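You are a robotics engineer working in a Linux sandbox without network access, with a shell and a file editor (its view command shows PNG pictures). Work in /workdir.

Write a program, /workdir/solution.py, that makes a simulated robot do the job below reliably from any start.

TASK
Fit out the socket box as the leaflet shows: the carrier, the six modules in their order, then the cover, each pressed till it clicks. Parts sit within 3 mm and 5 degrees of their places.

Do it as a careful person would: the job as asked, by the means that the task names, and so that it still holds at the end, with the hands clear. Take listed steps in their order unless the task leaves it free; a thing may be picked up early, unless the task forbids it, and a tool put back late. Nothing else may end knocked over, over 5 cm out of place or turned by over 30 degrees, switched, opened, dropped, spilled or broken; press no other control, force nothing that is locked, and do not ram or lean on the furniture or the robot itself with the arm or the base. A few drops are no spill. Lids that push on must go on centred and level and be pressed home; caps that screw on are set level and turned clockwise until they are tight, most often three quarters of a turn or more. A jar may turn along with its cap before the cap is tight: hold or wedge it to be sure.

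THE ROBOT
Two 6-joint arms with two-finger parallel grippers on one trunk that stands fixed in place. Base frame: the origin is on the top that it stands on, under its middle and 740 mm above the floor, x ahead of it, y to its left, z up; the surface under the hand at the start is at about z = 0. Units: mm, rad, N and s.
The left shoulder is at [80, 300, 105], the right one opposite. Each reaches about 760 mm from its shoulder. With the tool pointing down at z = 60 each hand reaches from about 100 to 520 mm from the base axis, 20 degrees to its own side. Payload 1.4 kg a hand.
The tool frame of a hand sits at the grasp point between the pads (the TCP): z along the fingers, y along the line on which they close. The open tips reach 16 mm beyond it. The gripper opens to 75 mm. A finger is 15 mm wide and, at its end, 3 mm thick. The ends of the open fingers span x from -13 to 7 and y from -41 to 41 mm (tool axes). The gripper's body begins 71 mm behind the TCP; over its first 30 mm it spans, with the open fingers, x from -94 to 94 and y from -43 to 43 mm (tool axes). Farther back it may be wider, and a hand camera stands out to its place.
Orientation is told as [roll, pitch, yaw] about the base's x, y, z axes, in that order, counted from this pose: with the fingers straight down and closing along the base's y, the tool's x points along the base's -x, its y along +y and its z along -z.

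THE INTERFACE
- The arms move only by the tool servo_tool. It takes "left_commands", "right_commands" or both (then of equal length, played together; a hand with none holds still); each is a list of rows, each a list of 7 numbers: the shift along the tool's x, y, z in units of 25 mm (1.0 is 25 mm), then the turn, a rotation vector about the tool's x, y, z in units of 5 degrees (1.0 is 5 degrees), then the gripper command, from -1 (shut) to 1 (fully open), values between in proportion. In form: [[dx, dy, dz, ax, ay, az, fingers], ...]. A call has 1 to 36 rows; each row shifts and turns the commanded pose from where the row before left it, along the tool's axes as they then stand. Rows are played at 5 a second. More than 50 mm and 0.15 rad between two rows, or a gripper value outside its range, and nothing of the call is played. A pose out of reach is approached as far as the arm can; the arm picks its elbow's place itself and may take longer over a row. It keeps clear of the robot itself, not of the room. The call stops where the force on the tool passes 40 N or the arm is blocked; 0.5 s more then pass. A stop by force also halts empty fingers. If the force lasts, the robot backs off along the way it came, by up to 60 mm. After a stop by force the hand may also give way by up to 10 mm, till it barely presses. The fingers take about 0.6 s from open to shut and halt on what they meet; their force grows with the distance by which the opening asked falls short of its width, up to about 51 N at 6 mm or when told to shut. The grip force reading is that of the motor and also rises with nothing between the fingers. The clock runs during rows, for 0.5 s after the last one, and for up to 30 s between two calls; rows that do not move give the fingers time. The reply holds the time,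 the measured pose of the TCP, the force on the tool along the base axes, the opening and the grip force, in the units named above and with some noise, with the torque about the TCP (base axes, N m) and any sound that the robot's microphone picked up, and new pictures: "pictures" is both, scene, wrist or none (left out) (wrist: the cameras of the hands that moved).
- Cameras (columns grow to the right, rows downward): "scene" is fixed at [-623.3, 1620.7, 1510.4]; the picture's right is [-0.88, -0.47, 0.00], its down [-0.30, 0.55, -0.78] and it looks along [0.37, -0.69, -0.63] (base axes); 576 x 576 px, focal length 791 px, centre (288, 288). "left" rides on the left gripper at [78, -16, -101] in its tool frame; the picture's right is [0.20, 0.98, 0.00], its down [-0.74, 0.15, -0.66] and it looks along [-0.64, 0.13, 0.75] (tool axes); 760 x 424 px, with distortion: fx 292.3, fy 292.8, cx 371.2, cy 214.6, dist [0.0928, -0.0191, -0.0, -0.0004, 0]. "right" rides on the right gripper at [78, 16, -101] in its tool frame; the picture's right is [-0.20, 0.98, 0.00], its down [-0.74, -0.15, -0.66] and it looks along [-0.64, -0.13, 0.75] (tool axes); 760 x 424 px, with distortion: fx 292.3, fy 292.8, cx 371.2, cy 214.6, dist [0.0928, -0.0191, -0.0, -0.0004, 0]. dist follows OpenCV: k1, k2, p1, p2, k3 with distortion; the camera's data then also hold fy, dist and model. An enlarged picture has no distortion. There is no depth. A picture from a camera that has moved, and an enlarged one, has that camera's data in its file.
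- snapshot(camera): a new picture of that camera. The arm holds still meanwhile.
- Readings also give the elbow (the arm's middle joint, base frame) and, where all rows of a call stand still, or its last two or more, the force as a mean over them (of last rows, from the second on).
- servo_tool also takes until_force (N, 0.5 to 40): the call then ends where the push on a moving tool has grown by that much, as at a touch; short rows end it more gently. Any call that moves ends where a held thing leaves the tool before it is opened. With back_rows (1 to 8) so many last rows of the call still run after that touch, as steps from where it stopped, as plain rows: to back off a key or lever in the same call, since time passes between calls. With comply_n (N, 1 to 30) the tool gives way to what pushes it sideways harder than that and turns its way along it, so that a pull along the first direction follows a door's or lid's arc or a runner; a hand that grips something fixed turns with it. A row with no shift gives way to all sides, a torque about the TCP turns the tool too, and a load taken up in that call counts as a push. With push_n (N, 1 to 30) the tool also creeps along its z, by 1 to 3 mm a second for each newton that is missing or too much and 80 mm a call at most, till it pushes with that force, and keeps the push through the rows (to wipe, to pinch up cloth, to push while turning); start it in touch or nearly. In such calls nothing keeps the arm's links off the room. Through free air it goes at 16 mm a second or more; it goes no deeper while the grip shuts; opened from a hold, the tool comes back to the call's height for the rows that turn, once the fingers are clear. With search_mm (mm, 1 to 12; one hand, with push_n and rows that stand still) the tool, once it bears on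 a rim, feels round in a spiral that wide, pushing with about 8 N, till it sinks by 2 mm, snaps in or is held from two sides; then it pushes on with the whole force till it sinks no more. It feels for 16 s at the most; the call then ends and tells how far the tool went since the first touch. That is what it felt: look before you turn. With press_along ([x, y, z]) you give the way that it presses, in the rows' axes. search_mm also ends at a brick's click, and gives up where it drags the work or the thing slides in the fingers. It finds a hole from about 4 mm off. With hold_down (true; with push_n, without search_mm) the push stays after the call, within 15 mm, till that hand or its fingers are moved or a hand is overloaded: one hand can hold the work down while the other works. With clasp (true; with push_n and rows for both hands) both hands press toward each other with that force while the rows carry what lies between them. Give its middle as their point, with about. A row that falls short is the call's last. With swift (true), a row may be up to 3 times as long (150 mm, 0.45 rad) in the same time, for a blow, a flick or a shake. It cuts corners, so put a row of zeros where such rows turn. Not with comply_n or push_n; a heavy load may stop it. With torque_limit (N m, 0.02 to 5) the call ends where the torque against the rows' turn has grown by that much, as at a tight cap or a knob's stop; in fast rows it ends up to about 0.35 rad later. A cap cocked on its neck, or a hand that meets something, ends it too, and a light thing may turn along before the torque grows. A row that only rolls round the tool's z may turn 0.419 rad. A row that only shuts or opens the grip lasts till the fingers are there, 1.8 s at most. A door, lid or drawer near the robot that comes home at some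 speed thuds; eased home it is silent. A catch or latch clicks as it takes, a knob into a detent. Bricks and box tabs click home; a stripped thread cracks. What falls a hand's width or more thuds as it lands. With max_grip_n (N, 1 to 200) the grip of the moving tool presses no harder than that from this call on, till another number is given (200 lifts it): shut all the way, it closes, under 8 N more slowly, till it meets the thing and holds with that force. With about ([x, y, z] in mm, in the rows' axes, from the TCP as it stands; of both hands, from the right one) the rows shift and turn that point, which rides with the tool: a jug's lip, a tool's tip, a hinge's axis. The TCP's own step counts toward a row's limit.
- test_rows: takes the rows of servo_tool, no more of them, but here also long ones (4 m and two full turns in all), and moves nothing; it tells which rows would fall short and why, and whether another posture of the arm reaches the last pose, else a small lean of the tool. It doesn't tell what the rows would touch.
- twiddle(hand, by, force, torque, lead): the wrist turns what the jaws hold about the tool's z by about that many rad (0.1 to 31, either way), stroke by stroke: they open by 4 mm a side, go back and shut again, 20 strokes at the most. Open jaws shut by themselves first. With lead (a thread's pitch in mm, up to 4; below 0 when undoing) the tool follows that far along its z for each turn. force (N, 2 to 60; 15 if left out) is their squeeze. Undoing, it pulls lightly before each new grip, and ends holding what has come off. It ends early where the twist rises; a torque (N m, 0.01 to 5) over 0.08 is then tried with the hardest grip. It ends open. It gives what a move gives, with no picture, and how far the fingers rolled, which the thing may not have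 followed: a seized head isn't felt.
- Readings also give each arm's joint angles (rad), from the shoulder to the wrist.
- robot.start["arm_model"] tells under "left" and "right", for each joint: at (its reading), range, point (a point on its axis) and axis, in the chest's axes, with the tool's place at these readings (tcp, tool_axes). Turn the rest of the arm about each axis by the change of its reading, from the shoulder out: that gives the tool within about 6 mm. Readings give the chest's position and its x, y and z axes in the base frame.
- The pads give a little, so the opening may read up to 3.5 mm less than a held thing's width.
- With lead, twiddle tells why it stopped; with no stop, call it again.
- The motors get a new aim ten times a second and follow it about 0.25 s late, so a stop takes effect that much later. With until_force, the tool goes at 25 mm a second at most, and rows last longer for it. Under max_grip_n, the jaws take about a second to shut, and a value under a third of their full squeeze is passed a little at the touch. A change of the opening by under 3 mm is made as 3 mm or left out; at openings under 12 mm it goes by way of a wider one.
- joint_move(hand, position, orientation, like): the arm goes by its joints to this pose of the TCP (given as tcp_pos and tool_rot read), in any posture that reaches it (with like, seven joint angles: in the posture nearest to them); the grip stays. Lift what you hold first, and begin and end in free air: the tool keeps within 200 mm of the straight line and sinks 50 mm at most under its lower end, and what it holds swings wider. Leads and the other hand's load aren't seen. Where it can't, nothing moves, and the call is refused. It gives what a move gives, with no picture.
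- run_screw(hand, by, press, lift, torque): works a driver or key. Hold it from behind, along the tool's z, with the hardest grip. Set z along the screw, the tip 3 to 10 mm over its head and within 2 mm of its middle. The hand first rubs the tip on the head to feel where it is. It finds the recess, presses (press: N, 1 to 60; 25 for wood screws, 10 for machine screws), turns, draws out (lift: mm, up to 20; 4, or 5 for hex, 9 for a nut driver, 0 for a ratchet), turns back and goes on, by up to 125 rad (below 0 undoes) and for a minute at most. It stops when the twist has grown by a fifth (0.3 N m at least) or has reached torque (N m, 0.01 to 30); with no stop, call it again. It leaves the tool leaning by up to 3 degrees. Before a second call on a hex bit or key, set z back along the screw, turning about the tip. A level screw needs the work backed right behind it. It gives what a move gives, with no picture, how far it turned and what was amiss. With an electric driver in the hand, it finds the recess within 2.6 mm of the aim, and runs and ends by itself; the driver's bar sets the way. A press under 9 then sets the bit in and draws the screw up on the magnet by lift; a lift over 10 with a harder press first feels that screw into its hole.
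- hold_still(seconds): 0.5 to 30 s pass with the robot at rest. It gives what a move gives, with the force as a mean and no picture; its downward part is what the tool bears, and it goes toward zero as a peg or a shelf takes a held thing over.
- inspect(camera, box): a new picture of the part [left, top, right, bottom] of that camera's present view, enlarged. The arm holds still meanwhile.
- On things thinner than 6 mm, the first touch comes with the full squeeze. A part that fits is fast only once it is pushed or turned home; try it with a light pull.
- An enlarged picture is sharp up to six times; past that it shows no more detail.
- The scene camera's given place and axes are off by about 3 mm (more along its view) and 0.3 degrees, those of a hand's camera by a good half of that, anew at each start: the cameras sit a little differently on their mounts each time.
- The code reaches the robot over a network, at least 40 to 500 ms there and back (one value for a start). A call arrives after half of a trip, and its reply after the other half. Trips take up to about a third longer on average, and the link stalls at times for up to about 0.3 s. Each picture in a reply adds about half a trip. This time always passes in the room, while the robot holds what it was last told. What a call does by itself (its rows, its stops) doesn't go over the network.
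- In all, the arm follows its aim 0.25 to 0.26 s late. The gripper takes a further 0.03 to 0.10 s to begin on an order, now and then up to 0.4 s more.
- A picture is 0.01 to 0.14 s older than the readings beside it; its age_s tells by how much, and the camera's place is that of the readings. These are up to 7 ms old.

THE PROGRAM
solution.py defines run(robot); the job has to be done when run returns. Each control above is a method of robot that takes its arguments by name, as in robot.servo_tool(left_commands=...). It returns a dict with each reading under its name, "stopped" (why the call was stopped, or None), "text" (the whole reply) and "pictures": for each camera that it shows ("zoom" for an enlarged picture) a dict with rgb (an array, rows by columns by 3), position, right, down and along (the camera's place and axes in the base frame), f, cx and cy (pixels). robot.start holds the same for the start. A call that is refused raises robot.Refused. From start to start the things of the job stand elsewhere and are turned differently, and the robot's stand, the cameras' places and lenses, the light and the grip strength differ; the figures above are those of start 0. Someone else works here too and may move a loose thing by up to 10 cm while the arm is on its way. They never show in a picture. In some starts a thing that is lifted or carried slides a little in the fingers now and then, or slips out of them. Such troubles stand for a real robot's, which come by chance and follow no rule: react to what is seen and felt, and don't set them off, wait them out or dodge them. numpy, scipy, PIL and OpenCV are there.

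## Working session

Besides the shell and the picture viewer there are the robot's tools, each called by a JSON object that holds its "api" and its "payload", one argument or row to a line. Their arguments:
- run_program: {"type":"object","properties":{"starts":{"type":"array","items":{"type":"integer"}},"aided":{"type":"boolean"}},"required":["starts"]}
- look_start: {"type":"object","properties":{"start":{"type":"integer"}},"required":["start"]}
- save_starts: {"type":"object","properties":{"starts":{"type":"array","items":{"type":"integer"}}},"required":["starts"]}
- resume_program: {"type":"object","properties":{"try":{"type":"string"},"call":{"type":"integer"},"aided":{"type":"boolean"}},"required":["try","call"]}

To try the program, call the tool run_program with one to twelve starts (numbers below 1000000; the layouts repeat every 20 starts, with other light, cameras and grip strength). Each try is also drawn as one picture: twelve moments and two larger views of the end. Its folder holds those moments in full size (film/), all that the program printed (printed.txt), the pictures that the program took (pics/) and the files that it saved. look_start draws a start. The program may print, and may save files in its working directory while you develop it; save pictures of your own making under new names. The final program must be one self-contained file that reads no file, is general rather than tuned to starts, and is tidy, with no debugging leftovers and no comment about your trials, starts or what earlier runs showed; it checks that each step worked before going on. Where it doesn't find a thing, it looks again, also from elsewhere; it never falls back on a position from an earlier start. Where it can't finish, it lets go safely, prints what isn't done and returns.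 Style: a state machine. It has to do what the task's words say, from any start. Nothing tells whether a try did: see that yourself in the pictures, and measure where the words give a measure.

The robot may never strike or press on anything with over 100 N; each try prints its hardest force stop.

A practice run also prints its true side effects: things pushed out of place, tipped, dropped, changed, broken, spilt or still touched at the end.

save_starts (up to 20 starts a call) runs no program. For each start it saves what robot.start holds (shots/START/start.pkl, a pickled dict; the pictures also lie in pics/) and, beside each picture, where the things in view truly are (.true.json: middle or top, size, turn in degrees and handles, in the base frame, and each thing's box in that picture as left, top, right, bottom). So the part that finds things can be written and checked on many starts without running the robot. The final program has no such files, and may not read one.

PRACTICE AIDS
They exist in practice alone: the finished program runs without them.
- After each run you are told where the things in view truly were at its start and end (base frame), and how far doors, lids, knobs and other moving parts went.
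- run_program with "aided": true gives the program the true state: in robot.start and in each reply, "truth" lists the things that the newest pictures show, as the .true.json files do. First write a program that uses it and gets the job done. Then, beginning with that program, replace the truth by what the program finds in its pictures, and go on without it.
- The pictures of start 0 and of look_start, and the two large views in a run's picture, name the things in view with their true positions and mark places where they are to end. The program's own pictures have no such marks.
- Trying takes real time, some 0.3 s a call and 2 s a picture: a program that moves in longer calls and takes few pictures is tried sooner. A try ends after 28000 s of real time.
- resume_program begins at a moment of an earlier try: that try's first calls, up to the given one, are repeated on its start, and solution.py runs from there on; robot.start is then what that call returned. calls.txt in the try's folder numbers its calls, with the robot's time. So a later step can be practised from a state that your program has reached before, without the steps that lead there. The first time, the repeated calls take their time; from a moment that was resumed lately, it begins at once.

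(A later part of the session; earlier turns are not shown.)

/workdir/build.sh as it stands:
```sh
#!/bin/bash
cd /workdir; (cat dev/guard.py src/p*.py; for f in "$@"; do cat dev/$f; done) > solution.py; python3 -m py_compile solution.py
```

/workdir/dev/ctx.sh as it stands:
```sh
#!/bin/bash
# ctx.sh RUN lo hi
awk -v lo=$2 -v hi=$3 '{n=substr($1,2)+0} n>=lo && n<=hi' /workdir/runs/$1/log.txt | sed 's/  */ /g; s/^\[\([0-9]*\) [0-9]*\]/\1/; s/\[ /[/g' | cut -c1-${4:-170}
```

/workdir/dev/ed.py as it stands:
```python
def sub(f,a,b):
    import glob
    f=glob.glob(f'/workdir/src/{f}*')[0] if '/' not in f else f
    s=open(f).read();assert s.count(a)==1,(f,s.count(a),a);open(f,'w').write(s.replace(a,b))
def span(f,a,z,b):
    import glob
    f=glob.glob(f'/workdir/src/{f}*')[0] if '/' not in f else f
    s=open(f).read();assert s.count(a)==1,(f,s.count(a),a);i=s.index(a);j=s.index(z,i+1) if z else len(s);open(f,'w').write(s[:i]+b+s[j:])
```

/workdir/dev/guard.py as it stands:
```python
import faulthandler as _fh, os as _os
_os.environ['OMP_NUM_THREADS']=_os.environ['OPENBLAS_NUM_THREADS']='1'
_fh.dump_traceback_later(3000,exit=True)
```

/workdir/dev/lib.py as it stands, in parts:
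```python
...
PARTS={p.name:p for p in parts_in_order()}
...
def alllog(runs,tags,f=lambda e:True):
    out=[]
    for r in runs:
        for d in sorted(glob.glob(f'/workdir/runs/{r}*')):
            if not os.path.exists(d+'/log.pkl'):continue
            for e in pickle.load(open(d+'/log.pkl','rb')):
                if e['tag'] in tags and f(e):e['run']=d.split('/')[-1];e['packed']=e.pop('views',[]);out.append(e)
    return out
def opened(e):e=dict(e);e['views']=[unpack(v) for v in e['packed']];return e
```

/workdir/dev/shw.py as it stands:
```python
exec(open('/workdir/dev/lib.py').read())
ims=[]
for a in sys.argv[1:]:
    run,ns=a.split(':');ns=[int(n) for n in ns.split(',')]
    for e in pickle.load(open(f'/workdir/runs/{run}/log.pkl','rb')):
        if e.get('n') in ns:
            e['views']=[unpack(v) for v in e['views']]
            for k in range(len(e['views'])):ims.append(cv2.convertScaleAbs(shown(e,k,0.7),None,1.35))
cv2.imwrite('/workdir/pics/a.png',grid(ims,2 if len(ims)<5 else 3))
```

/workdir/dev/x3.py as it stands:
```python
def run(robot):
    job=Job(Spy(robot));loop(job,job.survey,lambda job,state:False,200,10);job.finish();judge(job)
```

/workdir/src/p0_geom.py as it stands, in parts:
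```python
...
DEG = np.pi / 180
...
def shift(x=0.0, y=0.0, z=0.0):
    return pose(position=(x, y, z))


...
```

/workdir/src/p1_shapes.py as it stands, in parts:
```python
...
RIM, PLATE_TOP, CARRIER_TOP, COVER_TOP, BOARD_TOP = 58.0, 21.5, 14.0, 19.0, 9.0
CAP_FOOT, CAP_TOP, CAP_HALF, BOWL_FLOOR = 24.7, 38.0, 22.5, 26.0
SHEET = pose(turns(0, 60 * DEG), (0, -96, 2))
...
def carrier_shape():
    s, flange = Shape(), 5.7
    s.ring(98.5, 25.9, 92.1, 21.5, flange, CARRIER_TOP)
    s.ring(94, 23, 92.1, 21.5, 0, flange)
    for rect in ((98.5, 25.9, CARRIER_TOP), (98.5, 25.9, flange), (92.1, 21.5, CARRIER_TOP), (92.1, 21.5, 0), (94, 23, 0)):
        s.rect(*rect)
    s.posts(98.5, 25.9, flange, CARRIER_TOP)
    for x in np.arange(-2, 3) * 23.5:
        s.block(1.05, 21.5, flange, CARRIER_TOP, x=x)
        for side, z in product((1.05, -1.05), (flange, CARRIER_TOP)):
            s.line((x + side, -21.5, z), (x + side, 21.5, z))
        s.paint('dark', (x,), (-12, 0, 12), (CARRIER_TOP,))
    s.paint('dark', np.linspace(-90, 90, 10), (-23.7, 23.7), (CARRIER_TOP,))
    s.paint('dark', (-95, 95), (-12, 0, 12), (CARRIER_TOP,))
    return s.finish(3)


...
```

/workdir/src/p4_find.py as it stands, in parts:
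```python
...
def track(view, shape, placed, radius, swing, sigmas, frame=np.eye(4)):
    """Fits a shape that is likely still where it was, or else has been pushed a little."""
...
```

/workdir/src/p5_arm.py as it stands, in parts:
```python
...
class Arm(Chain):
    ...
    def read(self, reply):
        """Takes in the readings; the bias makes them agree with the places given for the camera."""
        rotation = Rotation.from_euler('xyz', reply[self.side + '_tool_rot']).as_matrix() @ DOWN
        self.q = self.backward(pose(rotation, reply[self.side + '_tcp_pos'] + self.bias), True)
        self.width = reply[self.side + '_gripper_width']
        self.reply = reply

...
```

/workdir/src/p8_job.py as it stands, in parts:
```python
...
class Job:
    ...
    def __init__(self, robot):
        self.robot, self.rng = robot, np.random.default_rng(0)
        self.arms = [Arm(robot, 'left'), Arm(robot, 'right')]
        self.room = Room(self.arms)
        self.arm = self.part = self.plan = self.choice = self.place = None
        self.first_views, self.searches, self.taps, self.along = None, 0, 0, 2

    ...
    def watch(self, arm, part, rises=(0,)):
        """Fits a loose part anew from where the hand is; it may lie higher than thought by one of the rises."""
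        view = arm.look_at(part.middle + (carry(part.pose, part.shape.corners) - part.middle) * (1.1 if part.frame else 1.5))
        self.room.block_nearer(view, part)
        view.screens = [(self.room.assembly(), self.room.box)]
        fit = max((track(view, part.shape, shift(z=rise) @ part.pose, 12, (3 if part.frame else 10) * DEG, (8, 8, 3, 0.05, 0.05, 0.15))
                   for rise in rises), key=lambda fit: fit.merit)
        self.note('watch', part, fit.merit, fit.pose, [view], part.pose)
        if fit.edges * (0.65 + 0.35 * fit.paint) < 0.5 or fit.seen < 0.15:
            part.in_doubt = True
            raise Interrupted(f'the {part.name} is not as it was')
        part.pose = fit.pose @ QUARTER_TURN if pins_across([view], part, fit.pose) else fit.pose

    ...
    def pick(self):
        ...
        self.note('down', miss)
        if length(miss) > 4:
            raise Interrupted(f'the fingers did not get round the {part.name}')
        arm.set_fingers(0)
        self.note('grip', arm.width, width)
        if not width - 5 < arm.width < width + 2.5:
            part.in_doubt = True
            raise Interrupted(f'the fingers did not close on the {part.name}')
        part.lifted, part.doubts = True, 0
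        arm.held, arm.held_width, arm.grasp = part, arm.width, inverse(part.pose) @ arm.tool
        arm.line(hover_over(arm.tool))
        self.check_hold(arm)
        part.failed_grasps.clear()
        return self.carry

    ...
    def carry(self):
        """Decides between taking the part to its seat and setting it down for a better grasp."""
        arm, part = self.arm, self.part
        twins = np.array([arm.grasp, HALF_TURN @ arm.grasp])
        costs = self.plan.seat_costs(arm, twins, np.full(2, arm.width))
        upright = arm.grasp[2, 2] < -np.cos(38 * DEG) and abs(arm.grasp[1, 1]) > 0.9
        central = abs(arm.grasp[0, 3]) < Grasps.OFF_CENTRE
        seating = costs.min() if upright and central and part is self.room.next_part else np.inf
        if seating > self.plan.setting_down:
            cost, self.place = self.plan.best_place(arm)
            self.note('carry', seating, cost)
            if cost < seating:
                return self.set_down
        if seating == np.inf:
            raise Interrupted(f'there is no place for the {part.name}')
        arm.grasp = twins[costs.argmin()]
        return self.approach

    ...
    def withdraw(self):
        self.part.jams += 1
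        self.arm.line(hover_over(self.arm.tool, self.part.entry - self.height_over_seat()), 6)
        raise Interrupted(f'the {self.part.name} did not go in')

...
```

```bash
cd /workdir; dev/ctx.sh 033_start74 115 175 170; echo; grep -n -B14 -A8 "== tap" runs/033_start78/log.txt | cut -c1-170
```

```text
116 study white 0.66 [-0.4 -2.2 1.9] tilt 0/0 yaw 0
120 study black 0.72 [-0.7 -0.9 0.7] tilt 85/85 yaw 3
120 box [-0. -2.8 0.1] yaw -0.5
120 leaflet [1.7 -0.9 0. ] yaw -0.2
120 coverboard [0.1 -2. -0.5] yaw -179.8
120 moduleboard [0.9 -2.7 -0.5] yaw -179.7
120 missing []
120 left [-0.4 -0.2 -0.3 2.6 1.8 -2.9] [0.1 1.2 -0.4 -0.1 -0.1 -0. ] [9.6 -1. -5.5 0.1 -0.2 -0. ]
120 right [-0.5 -0.2 0.1 3.2 2.5 -1.4] [0. 0.4 0.8 -0.1 -0.1 -0. ] [16. -3.6 -6.3 -0.4 -0.7 -0. ]
120 == choose 
120 CHOICE carrier left cost 0.5 lean 0 tool tilt 1 seat 0.2818990978808529
120 == pick 
125 watch carrier 0.49 [-8.9 2.5 1.6 -1.9 1.6 0.6] [-1.3 18.1 3.6] tilt 2/0 yaw -0
128 watch carrier 0.48 [-0.1 -0.2 0.8 -1.2 -1.1 -0.2] [-1.1 18. 4.4] tilt 3/0 yaw -0
130 down [0. -0.3 0.1]
131 grip 0.0 51.8
131 INTERRUPTED the fingers did not close on the carrier
131 == recover 
132 == choose 
132 == recheck 
139 study carrier 0.62 [-1.7 -2.6 0.1] tilt 4/0 yaw -0
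139 == choose 
139 CHOICE carrier left cost 0.6 lean 0 tool tilt 4 seat 0.2818990978808529
139 == pick 
143 watch carrier 0.72 [0.1 -1.8 2.3 2.9 2.5 -0.2] [-0.1 -2.5 2.5] tilt 1/0 yaw -1
146 watch carrier 0.72 [1. -0.3 -0.4 -0.3 0.1 0.1] [0.2 -1.6 2.1] tilt 1/0 yaw -1
150 down [-0.6 -0.3 -0.5]
151 grip 50.8 51.8
153 hold carrier 0.71 0.50 [0.3 -0.7 -0.3 0.3 0.2 0.3] inhand [0.6 0.2 18.1] [0.1 -57.3 0.5]
153 == carry 
153 == approach 
156 box carrier 0.68 [-0.6 -0.8 0.1 0.2 0. -0. ] 
158 box carrier 0.74 [0.4 0.8 0.2 -0.4 -0. -0.1] 
159 hold carrier 0.71 0.68 [-0.4 0.1 0.6 0.9 0.3 -0.1] inhand [1. 0.4 17.5] [-0.2 57.3 -0.4]
159 == steer 
161 box carrier 0.73 [0. 0.4 1.1 0. -0.1 0.2] 
162 hold carrier 0.70 0.69 [0.3 -0.1 -0.5 -0.8 -0.3 0. ] inhand [0.7 0.3 18. ] [-0.2 57.3 0.4]
162 over [1.1 0.9 2.4] [1. -0.4 25.5 0.2 0.5 -0.3] F [3.9, -6.0, 1.0] w 50.8
163 box carrier 0.69 [0.1 -0.1 -0.1 0.1 -0. 0.1] 
164 hold carrier 0.70 0.69 [0.3 -0.1 -0.5 -0.8 -0.3 0. ] inhand [0.7 0.2 18. ] [-0.1 57.3 0.4]
164 over [1. 1. 18.] [0.9 -0.4 25.6 0.1 0.5 -0.4] F [3.9, -6.0, 1.0] w 50.8
169 box carrier 0.74 [0.2 0.5 0.6 -0.1 0.1 -0. ] 
170 hold carrier 0.67 0.67 [0.1 -0. -0. -0. -0. -0.1] inhand [0.9 0.4 17.5] [-0.3 57.3 -0.4]
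170 over [0.2 0.6 0.8] [-0.1 -0.5 8.2 0.1 -0.2 0. ] F [0.5, -1.0, -2.8] w 50.8
170 == lower 
171 lowered False [-0.7 0.2 1.2 -0. -0.2 0.1] F [-1.6, 0.1, 2.3] w 50.8
171 == press carrier
172 pushed 8 False [-1.1 0.6 -0.3 0.2 0. 0.1] F [-1.4, 0.5, 8.4] w 50.8
173 pushed 14 False [-0.9 1.2 -1. 0.4 0.2 0. ] F [-0.7, -0.8, 14.5] w 50.8
174 TEXT None heard: snap
174 pushed 20 True [-0.7 0.7 -2.2 0.5 0.2 0. ] F [0.4, -1.3, 19.9] w 50.8
175 lowered True [-0.6 0.3 -0.7 0.3 0. 0.1] F [-1.1, 0.9, -0.2] w 50.8

139-[308 76] over [0.1 0.2 1. ] [ 0.7  0.2 28.  -0.  -0.   0.1] F [1.5, 2.3, 1.7] w 43.9
140-[308 76] == lower 
141-[309 76] lowered False [-0.7 -0.6  9.2 -0.7  0.6  0.1] F [2.7, 2.2, 4.9] w 43.9
142-[309 76] == press black rocker
143-[310 76] pushed 8 False [-0.9  0.4  5.3 -0.4  0.5  0.1] F [0.0, -0.3, 10.7] w 43.9
144-[311 76] pushed 14 False [-0.1  0.6 -0.3  0.2  0.4  0.2] F [-0.2, -0.2, 15.0] w 43.9
145-[312 76] pushed 20 False [ 0.   0.9 -1.1  0.3  0.3  0.2] F [-1.3, -0.5, 21.3] w 43.9
146-[313 76] pushed 26 False [ 1.   1.7 -5.7  1.  -0.   0.2] F [-2.6, -4.1, 23.3] w 43.9
147-[314 76] pushed 32 False [ 1.8  3.1 -7.7  1.4 -0.2  0.2] F [0.0, 0.2, 30.8] w 43.9
148-[315 76] lowered False [-0.4  0.3  1.   0.2  0.5  0.1] F [-1.1, -3.1, 2.9] w 43.9
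149-[317 76] == verify black rocker
150-[318 76] box black 0.65 [-0.8  0.3  0.   0.  -0.   0. ] 
151-[319 77] watch black 0.79 [-1.5  0.8  0.7 -0.2  0.4  0.2] [ 1.   0.8 -1.6] tilt 0/1 yaw -0
152-[319 77] verify [-0.8  0.4  0.7 -0.2  0.4  0.2]
153:[319 77] == tap 
154-[331 77] pushed 8 False  F [1.8, 2.1, 11.8] w 33.8
155-[332 77] TEXT None heard: snap
156-[332 77] pushed 14 True  F [-0.3, -0.2, 15.0] w 33.8
157-[335 77] == verify black rocker
158-[336 77] == choose 
159-[336 79] CHOICE yellow charger right cost 7.2 lean 50 tool tilt 35 seat inf
160-[336 79] == pick 
161-[340 79] watch yellow 0.78 [-0.8 -0.3  0.3  0.2 -1.  -0.9] [0.7 0.3 0.8] tilt 84/85 yaw -7
```

```bash
cd /workdir; grep -m3 "study carrier" runs/033_start74/log.txt; python3 dev/shw.py 033_start74:125,128,139
```

```text
[93 33] study carrier 0.80  [-0.1 -1.9  2. ] tilt 1/0 yaw -1
[139 63] study carrier 0.62  [-1.7 -2.6  0.1] tilt 4/0 yaw -0
```

View /workdir/pics/a.png

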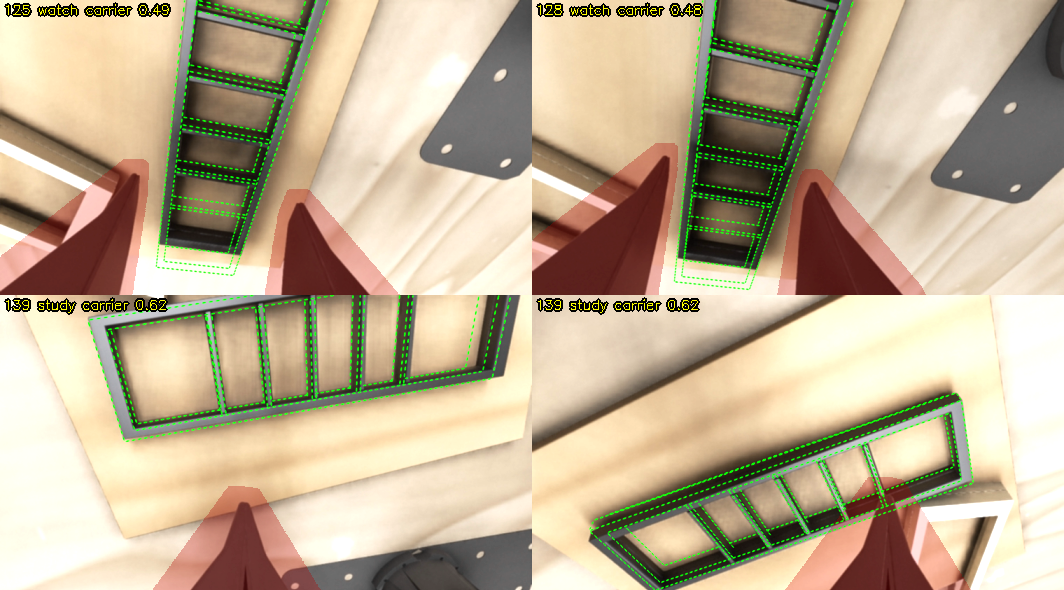

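```bash
cd /workdir; python3 - <<'E'
exec(open('/workdir/dev/ed.py').read())
sub('p8',"""        fit = max((track(view, part.shape, shift(z=rise) @ part.pose, 12, (3 if part.frame else 10) * DEG, (8, 8, 3, 0.05, 0.05, 0.15))
                   for rise in rises), key=lambda fit: fit.merit)
""","""
        def fit_near(placed):
            return track(view, part.shape, placed, 12, (3 if part.frame else 10) * DEG, (8, 8, 3, 0.05, 0.05, 0.15))

        fit = max((fit_near(shift(z=rise) @ part.pose) for rise in rises), key=lambda fit: fit.merit)
        for placed in [fit.pose @ shift(along) for along in (PITCH, -PITCH) if part.frame and fit.merit < 0.65]:
            other = fit_near(placed)
            fit = other if other.merit > fit.merit + 0.1 else fit
""")
sub('p1',"CAP_FOOT, CAP_TOP, CAP_HALF, BOWL_FLOOR = 24.7, 38.0, 22.5, 26.0","CAP_FOOT, CAP_TOP, CAP_HALF, BOWL_FLOOR, PITCH = 24.7, 38.0, 22.5, 26.0, 23.5")
sub('p1',"np.arange(-2, 3) * 23.5","np.arange(-2, 3) * PITCH")
E
cat > dev/t_w.py <<'E'
exec(open('/workdir/dev/lib.py').read())
L=alllog(['027','028','033'],('watch',),lambda e:e['part'] in('carrier','cover'))
print(len(L),np.percentile([e['m'] for e in L if e['part']=='carrier'],[0,5,25,50,75]),np.percentile([e['m'] for e in L if e['part']=='cover'],[0,5,25,50,75]))
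for e in L:
    if e['m']<0.65:
        e=opened(e);part=PARTS[e['part']];v=e['views'][0]
        print(e['run'],e['n'],e['part'],'%.2f'%e['m'],[round(track(v,part.shape,e['P']@shift(a),12,3*DEG,(8, 8, 3, 0.05, 0.05, 0.15)).merit,2) for a in(PITCH,-PITCH)])
E
python3 dev/t_w.py
```

```text
150 [0.14 0.64 0.7  0.72 0.73] [0.5  0.55 0.61 0.65 0.69]
027_start38 609 cover 0.64 [0.64, 0.49]
027_start42 506 cover 0.63 [0.63, 0.47]
027_start47 123 carrier 0.64 [0.6, 0.57]
027_start47 503 cover 0.62 [0.5, 0.61]
027_start51 551 cover 0.62 [0.62, 0.51]
027_start51 554 cover 0.61 [0.67, 0.67]
027_start51 557 cover 0.63 [0.57, 0.64]
027_start52 683 cover 0.63 [0.66, 0.54]
027_start52 686 cover 0.50 [0.5, 0.52]
027_start53 490 cover 0.63 [0.63, 0.63]
027_start53 493 cover 0.58 [0.52, 0.49]
027_start54 270 carrier 0.61 [0.5, 0.57]
027_start59 137 carrier 0.14 [0.16, 0.18]
028_start57 857 cover 0.61 [0.51, 0.61]
028_start60 524 cover 0.65 [0.65, 0.65]
028_start60 527 cover 0.60 [0.6, 0.46]
028_start61 652 cover 0.62 [0.63, 0.51]
028_start61 655 cover 0.55 [0.55, 0.46]
028_start62 551 cover 0.61 [0.62, 0.51]
028_start62 554 cover 0.56 [0.55, 0.44]
028_start63 513 cover 0.61 [0.61, 0.48]
028_start64 497 cover 0.59 [0.59, 0.51]
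028_start65 534 cover 0.64 [0.64, 0.52]
028_start66 566 cover 0.58 [0.58, 0.54]
028_start67 457 cover 0.60 [0.48, 0.61]
028_start68 487 cover 0.65 [0.65, 0.65]
028_start68 490 cover 0.58 [0.58, 0.52]
033_start57 577 cover 0.63 [0.53, 0.64]
033_start58 645 cover 0.64 [0.64, 0.5]
033_start61 526 cover 0.62 [0.63, 0.51]
033_start61 529 cover 0.53 [0.53, 0.45]
033_start70 514 cover 0.59 [0.6, 0.47]
033_start71 500 cover 0.59 [0.72, 0.72]
033_start71 503 cover 0.50 [0.59, 0.46]
033_start71 509 cover 0.57 [0.51, 0.57]
033_start72 609 cover 0.57 [0.57, 0.5]
033_start73 579 cover 0.59 [0.52, 0.59]
033_start74 125 carrier 0.49 [0.44, 0.75]
033_start74 128 carrier 0.48 [0.46, 0.67]
033_start74 565 cover 0.59 [0.53, 0.59]
```

```bash
cd /workdir; dev/ctx.sh 033_start71 495 520 170; dev/ctx.sh 027_start52 680 692 170; python3 dev/shw.py 033_start71:500,503,509 027_start52:683,686 033_start61:529
```

```text
495 == verify red socket
496 == choose 
496 CHOICE cover left cost 1.6 lean 20 tool tilt 19 seat 0.1899958769574861
496 == pick 
500 watch cover 0.59 [-7.9 1.3 1.2 0. -0.3 0.5] [2.4 -9.4 2.5] tilt 6/7 yaw 1
503 watch cover 0.50 [-5.5 -1.2 0.8 1.7 -0.1 -0.4] [4.5 -14.6 3.3] tilt 8/7 yaw 1
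504 == choose 
504 CHOICE cover left cost 1.4 lean 10 tool tilt 12 seat 0.573152341903532
504 == pick 
506 watch cover 0.66 [13.7 0.6 -1. -0.3 0.7 -0.1] [1.5 -1.3 2.1] tilt 8/7 yaw 1
509 watch cover 0.57 [2.7 1.3 0.1 -0.8 -0.1 0.5] [-0.2 1.1 2.3] tilt 7/7 yaw 1
517 down [0. 0.5 1.2]
518 grip 59.2 60.0
520 hold cover 0.46 0.31 [-0.5 0.1 1.6 -0. -0. -0.1] inhand [0.4 -0.1 12.3] [-0. -57.3 -0.2]
520 == carry 
520 == approach 
680 == choose 
680 CHOICE cover left cost 1.7 lean 0 tool tilt 1 seat 0.2840196004840828
680 == pick 
683 watch cover 0.63 [-1.3 0.8 2.2 0.2 -0.1 0.5] [0.4 -1.6 1.8] tilt 1/0 yaw 1
686 watch cover 0.50 [-2.9 -0.6 0.4 0.3 -0.1 -0.2] [3. -3.1 2.3] tilt 0/0 yaw 1
```

View /workdir/pics/a.png

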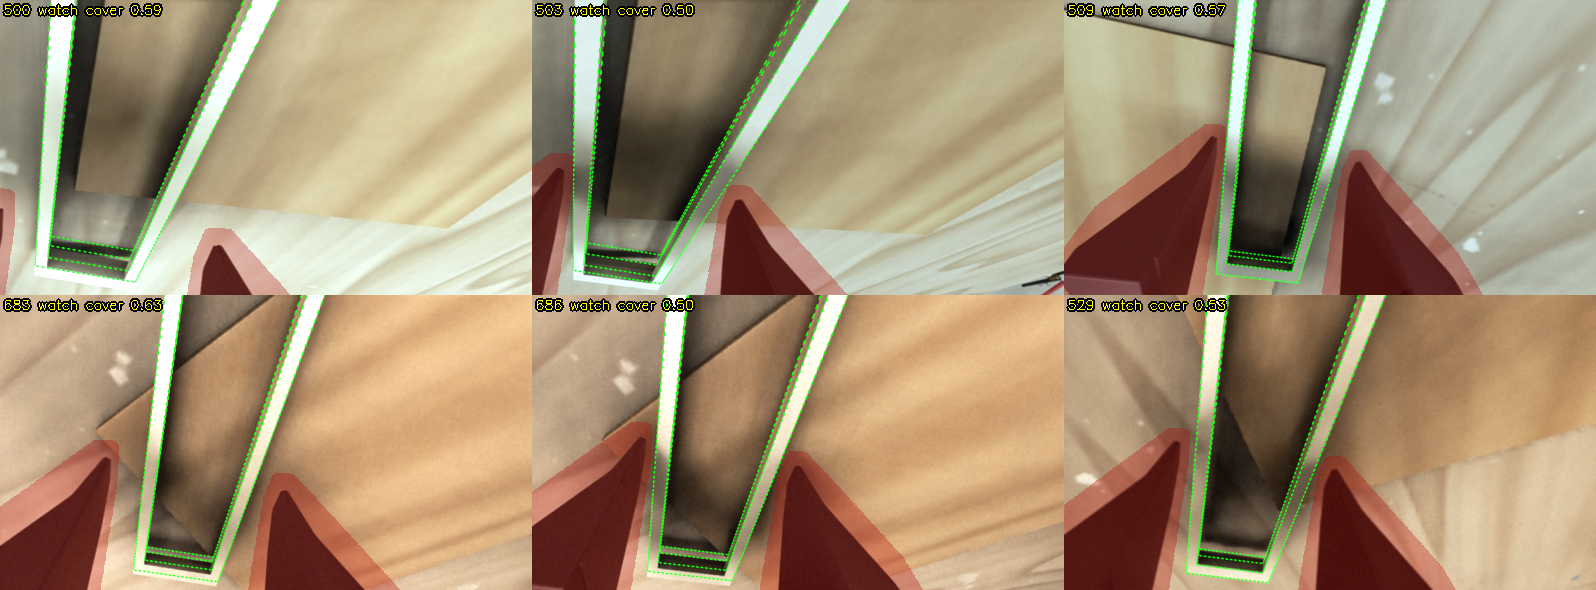

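```bash
cd /workdir; grep -h "did not go in" runs/02[3-9]*/printed.txt runs/03*/printed.txt | sed 's/.*the \(.*\) did.*/\1/' | sort | uniq -c; ls -d runs/02[3-9]* runs/03* | wc -l; for r in runs/027* runs/028* runs/033*; do echo -n "${r#runs/} "; awk '/CHOICE cover/{f=1} f&&/hold cover/{printf "%s/%s ",$5,$6} f&&/lowered/{print $4,$5,$6,$7,$8,$9; exit}' $r/log.txt; echo; done | grep -v '^$' | cut -c1-150
```

```text
     18 black rocker
      1 blue dimmer
      6 cover
     10 red socket
      8 yellow charger
59
027_start38 0.50/0.29 0.48/0.48 0.54/0.53 0.54/0.53 0.59/0.58 False [-0.4 0.4 1. 0.2 0.5
027_start42 0.47/0.25 0.59/0.58 0.59/0.59 0.59/0.59 0.63/0.62 False [-1.1 -0. 0.7 -0.1 0.3
027_start47 0.44/0.42 0.47/0.47 0.52/0.51 0.54/0.53 0.58/0.55 False [1.5 1.1 0.8 0.4 0.1
027_start49 
027_start51 0.47/0.27 0.53/0.51 0.54/0.53 0.55/0.55 0.59/0.57 False [-0.9 -0.8 0.8 -0.2 0.4
027_start52 0.50/0.38 0.54/0.54 0.54/0.54 0.55/0.54 0.57/0.58 False [-0.5 -0.1 1.1 0. 0.1
027_start53 0.46/0.40 0.55/0.52 0.55/0.55 0.55/0.55 0.56/0.56 False [ 0.1 0.2 -0.1 -0.
027_start54 0.47/0.26 0.50/0.49 0.52/0.52 0.51/0.51 0.55/0.52 False [ 1.3 -0.1 1.9 -0.
027_start55 0.48/0.27 0.54/0.53 0.57/0.57 0.58/0.57 0.60/0.60 False [-0.6 -0.3 0.5 -0. 0.2
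027_start56 0.54/0.42 0.55/0.53 0.58/0.58 0.59/0.58 0.65/0.61 False [ 1. -0.5 0.5 -0.
027_start57 
027_start59 0.53/0.49 0.54/0.54 0.55/0.54 0.56/0.56 0.60/0.58 False [ 0.1 0.8 2.7 -0.1
028_start49 0.51/0.46 0.49/0.49 0.51/0.50 0.51/0.50 0.52/0.51 False [ 0.3 -0.2 1.8 0.
028_start57 0.47/0.21 0.39/0.26 0.46/0.46 0.45/0.45 0.48/0.45 False [ 0.4 0. -0.6 -0.2
028_start58 
028_start60 0.48/0.40 0.43/0.41 0.46/0.45 0.46/0.46 0.47/0.47 False [-0.1 -0.4 0.7 0.1 -0.2
028_start61 0.43/0.21 0.48/0.47 0.49/0.49 0.48/0.48 0.50/0.49 False [-0.5 -0. 0.8 0.3 0.
028_start62 0.42/0.31 0.52/0.52 0.51/0.51 0.52/0.52 0.56/0.56 False [-1.5 0.4 1.9 0.1 0.2
028_start63 0.44/0.27 0.54/0.53 0.56/0.56 0.56/0.56 0.59/0.57 False [-0.6 0.2 1.1 -0.1 -0.3
028_start64 0.47/0.36 0.48/0.48 0.53/0.53 0.53/0.53 0.55/0.55 False [ 0.9 0.2 1.3 -0.2
028_start65 0.54/0.45 0.50/0.50 0.55/0.55 0.55/0.54 0.56/0.54 False [-0.9 -0.8 1.1 -0.1 0.2
028_start66 0.45/0.16 0.52/0.51 0.54/0.54 0.54/0.53 0.52/0.53 False [ 1.2 0.7 1.6 0.1
028_start67 0.43/0.40 0.49/0.49 0.52/0.52 0.53/0.52 0.56/0.55 False [ 1.1 0.8 0.2 0.2
028_start68 0.46/0.33 0.52/0.50 0.54/0.54 0.54/0.54 0.58/0.57 False [-1.2 -0. 0.3 0. 0.1
033_start57 0.48/0.44 0.40/0.39 0.45/0.45 0.44/0.45 0.47/0.46 False [ 1.5 0.1 1.5 0.1
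033_start58 0.53/0.26 0.50/0.28 0.54/0.53 0.55/0.54 0.58/0.58 False [-0.5 -0.2 2.1 0.1 0.3
033_start61 0.42/0.39 0.47/0.47 0.48/0.47 0.47/0.47 0.52/0.51 False [ 0.2 -0.1 0.6 -0.2
033_start69 
033_start70 0.50/0.49 0.54/0.41 0.56/0.56 0.57/0.57 0.62/0.60 False [ 0.9 0.1 0.6 0.2
033_start71 0.46/0.31 0.46/0.46 0.49/0.48 0.48/0.48 0.53/0.50 False [-1.6 -0.5 1.1 -0.1 0.3
033_start72 0.48/0.24 0.49/0.48 0.50/0.50 0.50/0.50 0.53/0.53 False [ 0.4 0.3 0.7 0.1
033_start73 0.45/0.34 0.50/0.49 0.55/0.55 0.54/0.54 0.57/0.57 False [-0.2 0. 0.7 -0.2 0.1
033_start74 0.45/0.24 0.46/0.44 0.45/0.45 0.45/0.45 0.46/0.47 False [ 0.2 -0. 0.9 -0.
033_start75 0.51/0.48 0.55/0.55 0.55/0.55 0.57/0.57 0.64/0.61 False [-1.1 0.3 2.1 0.3 0.5
033_start76 0.54/0.25 0.56/0.56 0.59/0.58 0.59/0.59 0.64/0.64 False [ 0. -0.2 1.2 0.
033_start78 0.53/0.49 0.51/0.50 0.56/0.57 0.57/0.56 0.59/0.58 False [-0.8 1.1 0.5 0.1 0.3
```

```bash
cd /workdir; grep -c "cover did not go in" runs/02[3-9]*/printed.txt runs/03*/printed.txt | grep -v ':0'; grep -c "did not go in" runs/02[7-9]*/printed.txt runs/03*/printed.txt | grep -v ':0'; cat runs/033*/printed.txt | grep -v "JUDGE\|All parts\|carrier is out" | cut -c1-150
```

```text
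runs/023_start22/printed.txt:6
runs/027_start47/printed.txt:1
runs/027_start49/printed.txt:10
runs/028_start49/printed.txt:1
runs/028_start57/printed.txt:1
runs/028_start58/printed.txt:6
461 set_down stopped in row 10 (right hand): the held thing left the tool; the commanded pose is now th
Not fitted: carrier, white socket, black rocker, yellow charger, green pilot light, blue dimmer, red socket, cover.
484 pick the red socket is not as it was
131 pick the fingers did not close on the carrier
354 set_down the yellow charger is not as it was
348 pick the yellow charger is not as it was
246 pick the black rocker is not as it was
```

```bash
cd /workdir; python3 - <<'E'
exec(open('/workdir/dev/ed.py').read())
sub('p8',"self.first_views, self.searches, self.taps, self.along = None, 0, 0, 2","self.first_views, self.searches, self.taps, self.jams_in_hold, self.along = None, 0, 0, 0, 2")
sub('p8',"        part.lifted, part.doubts = True, 0\n","        part.lifted, part.doubts, self.jams_in_hold = True, 0, 0\n")
sub('p8',"""        self.part.jams += 1
""","""        self.part.jams += 1
        self.jams_in_hold += 1
""")
sub('p8',"seating = costs.min() if upright","seating = costs.min() + 2 * self.jams_in_hold if upright")
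E
./build.sh hooks.py x3.py
```

```text
(no output)
```

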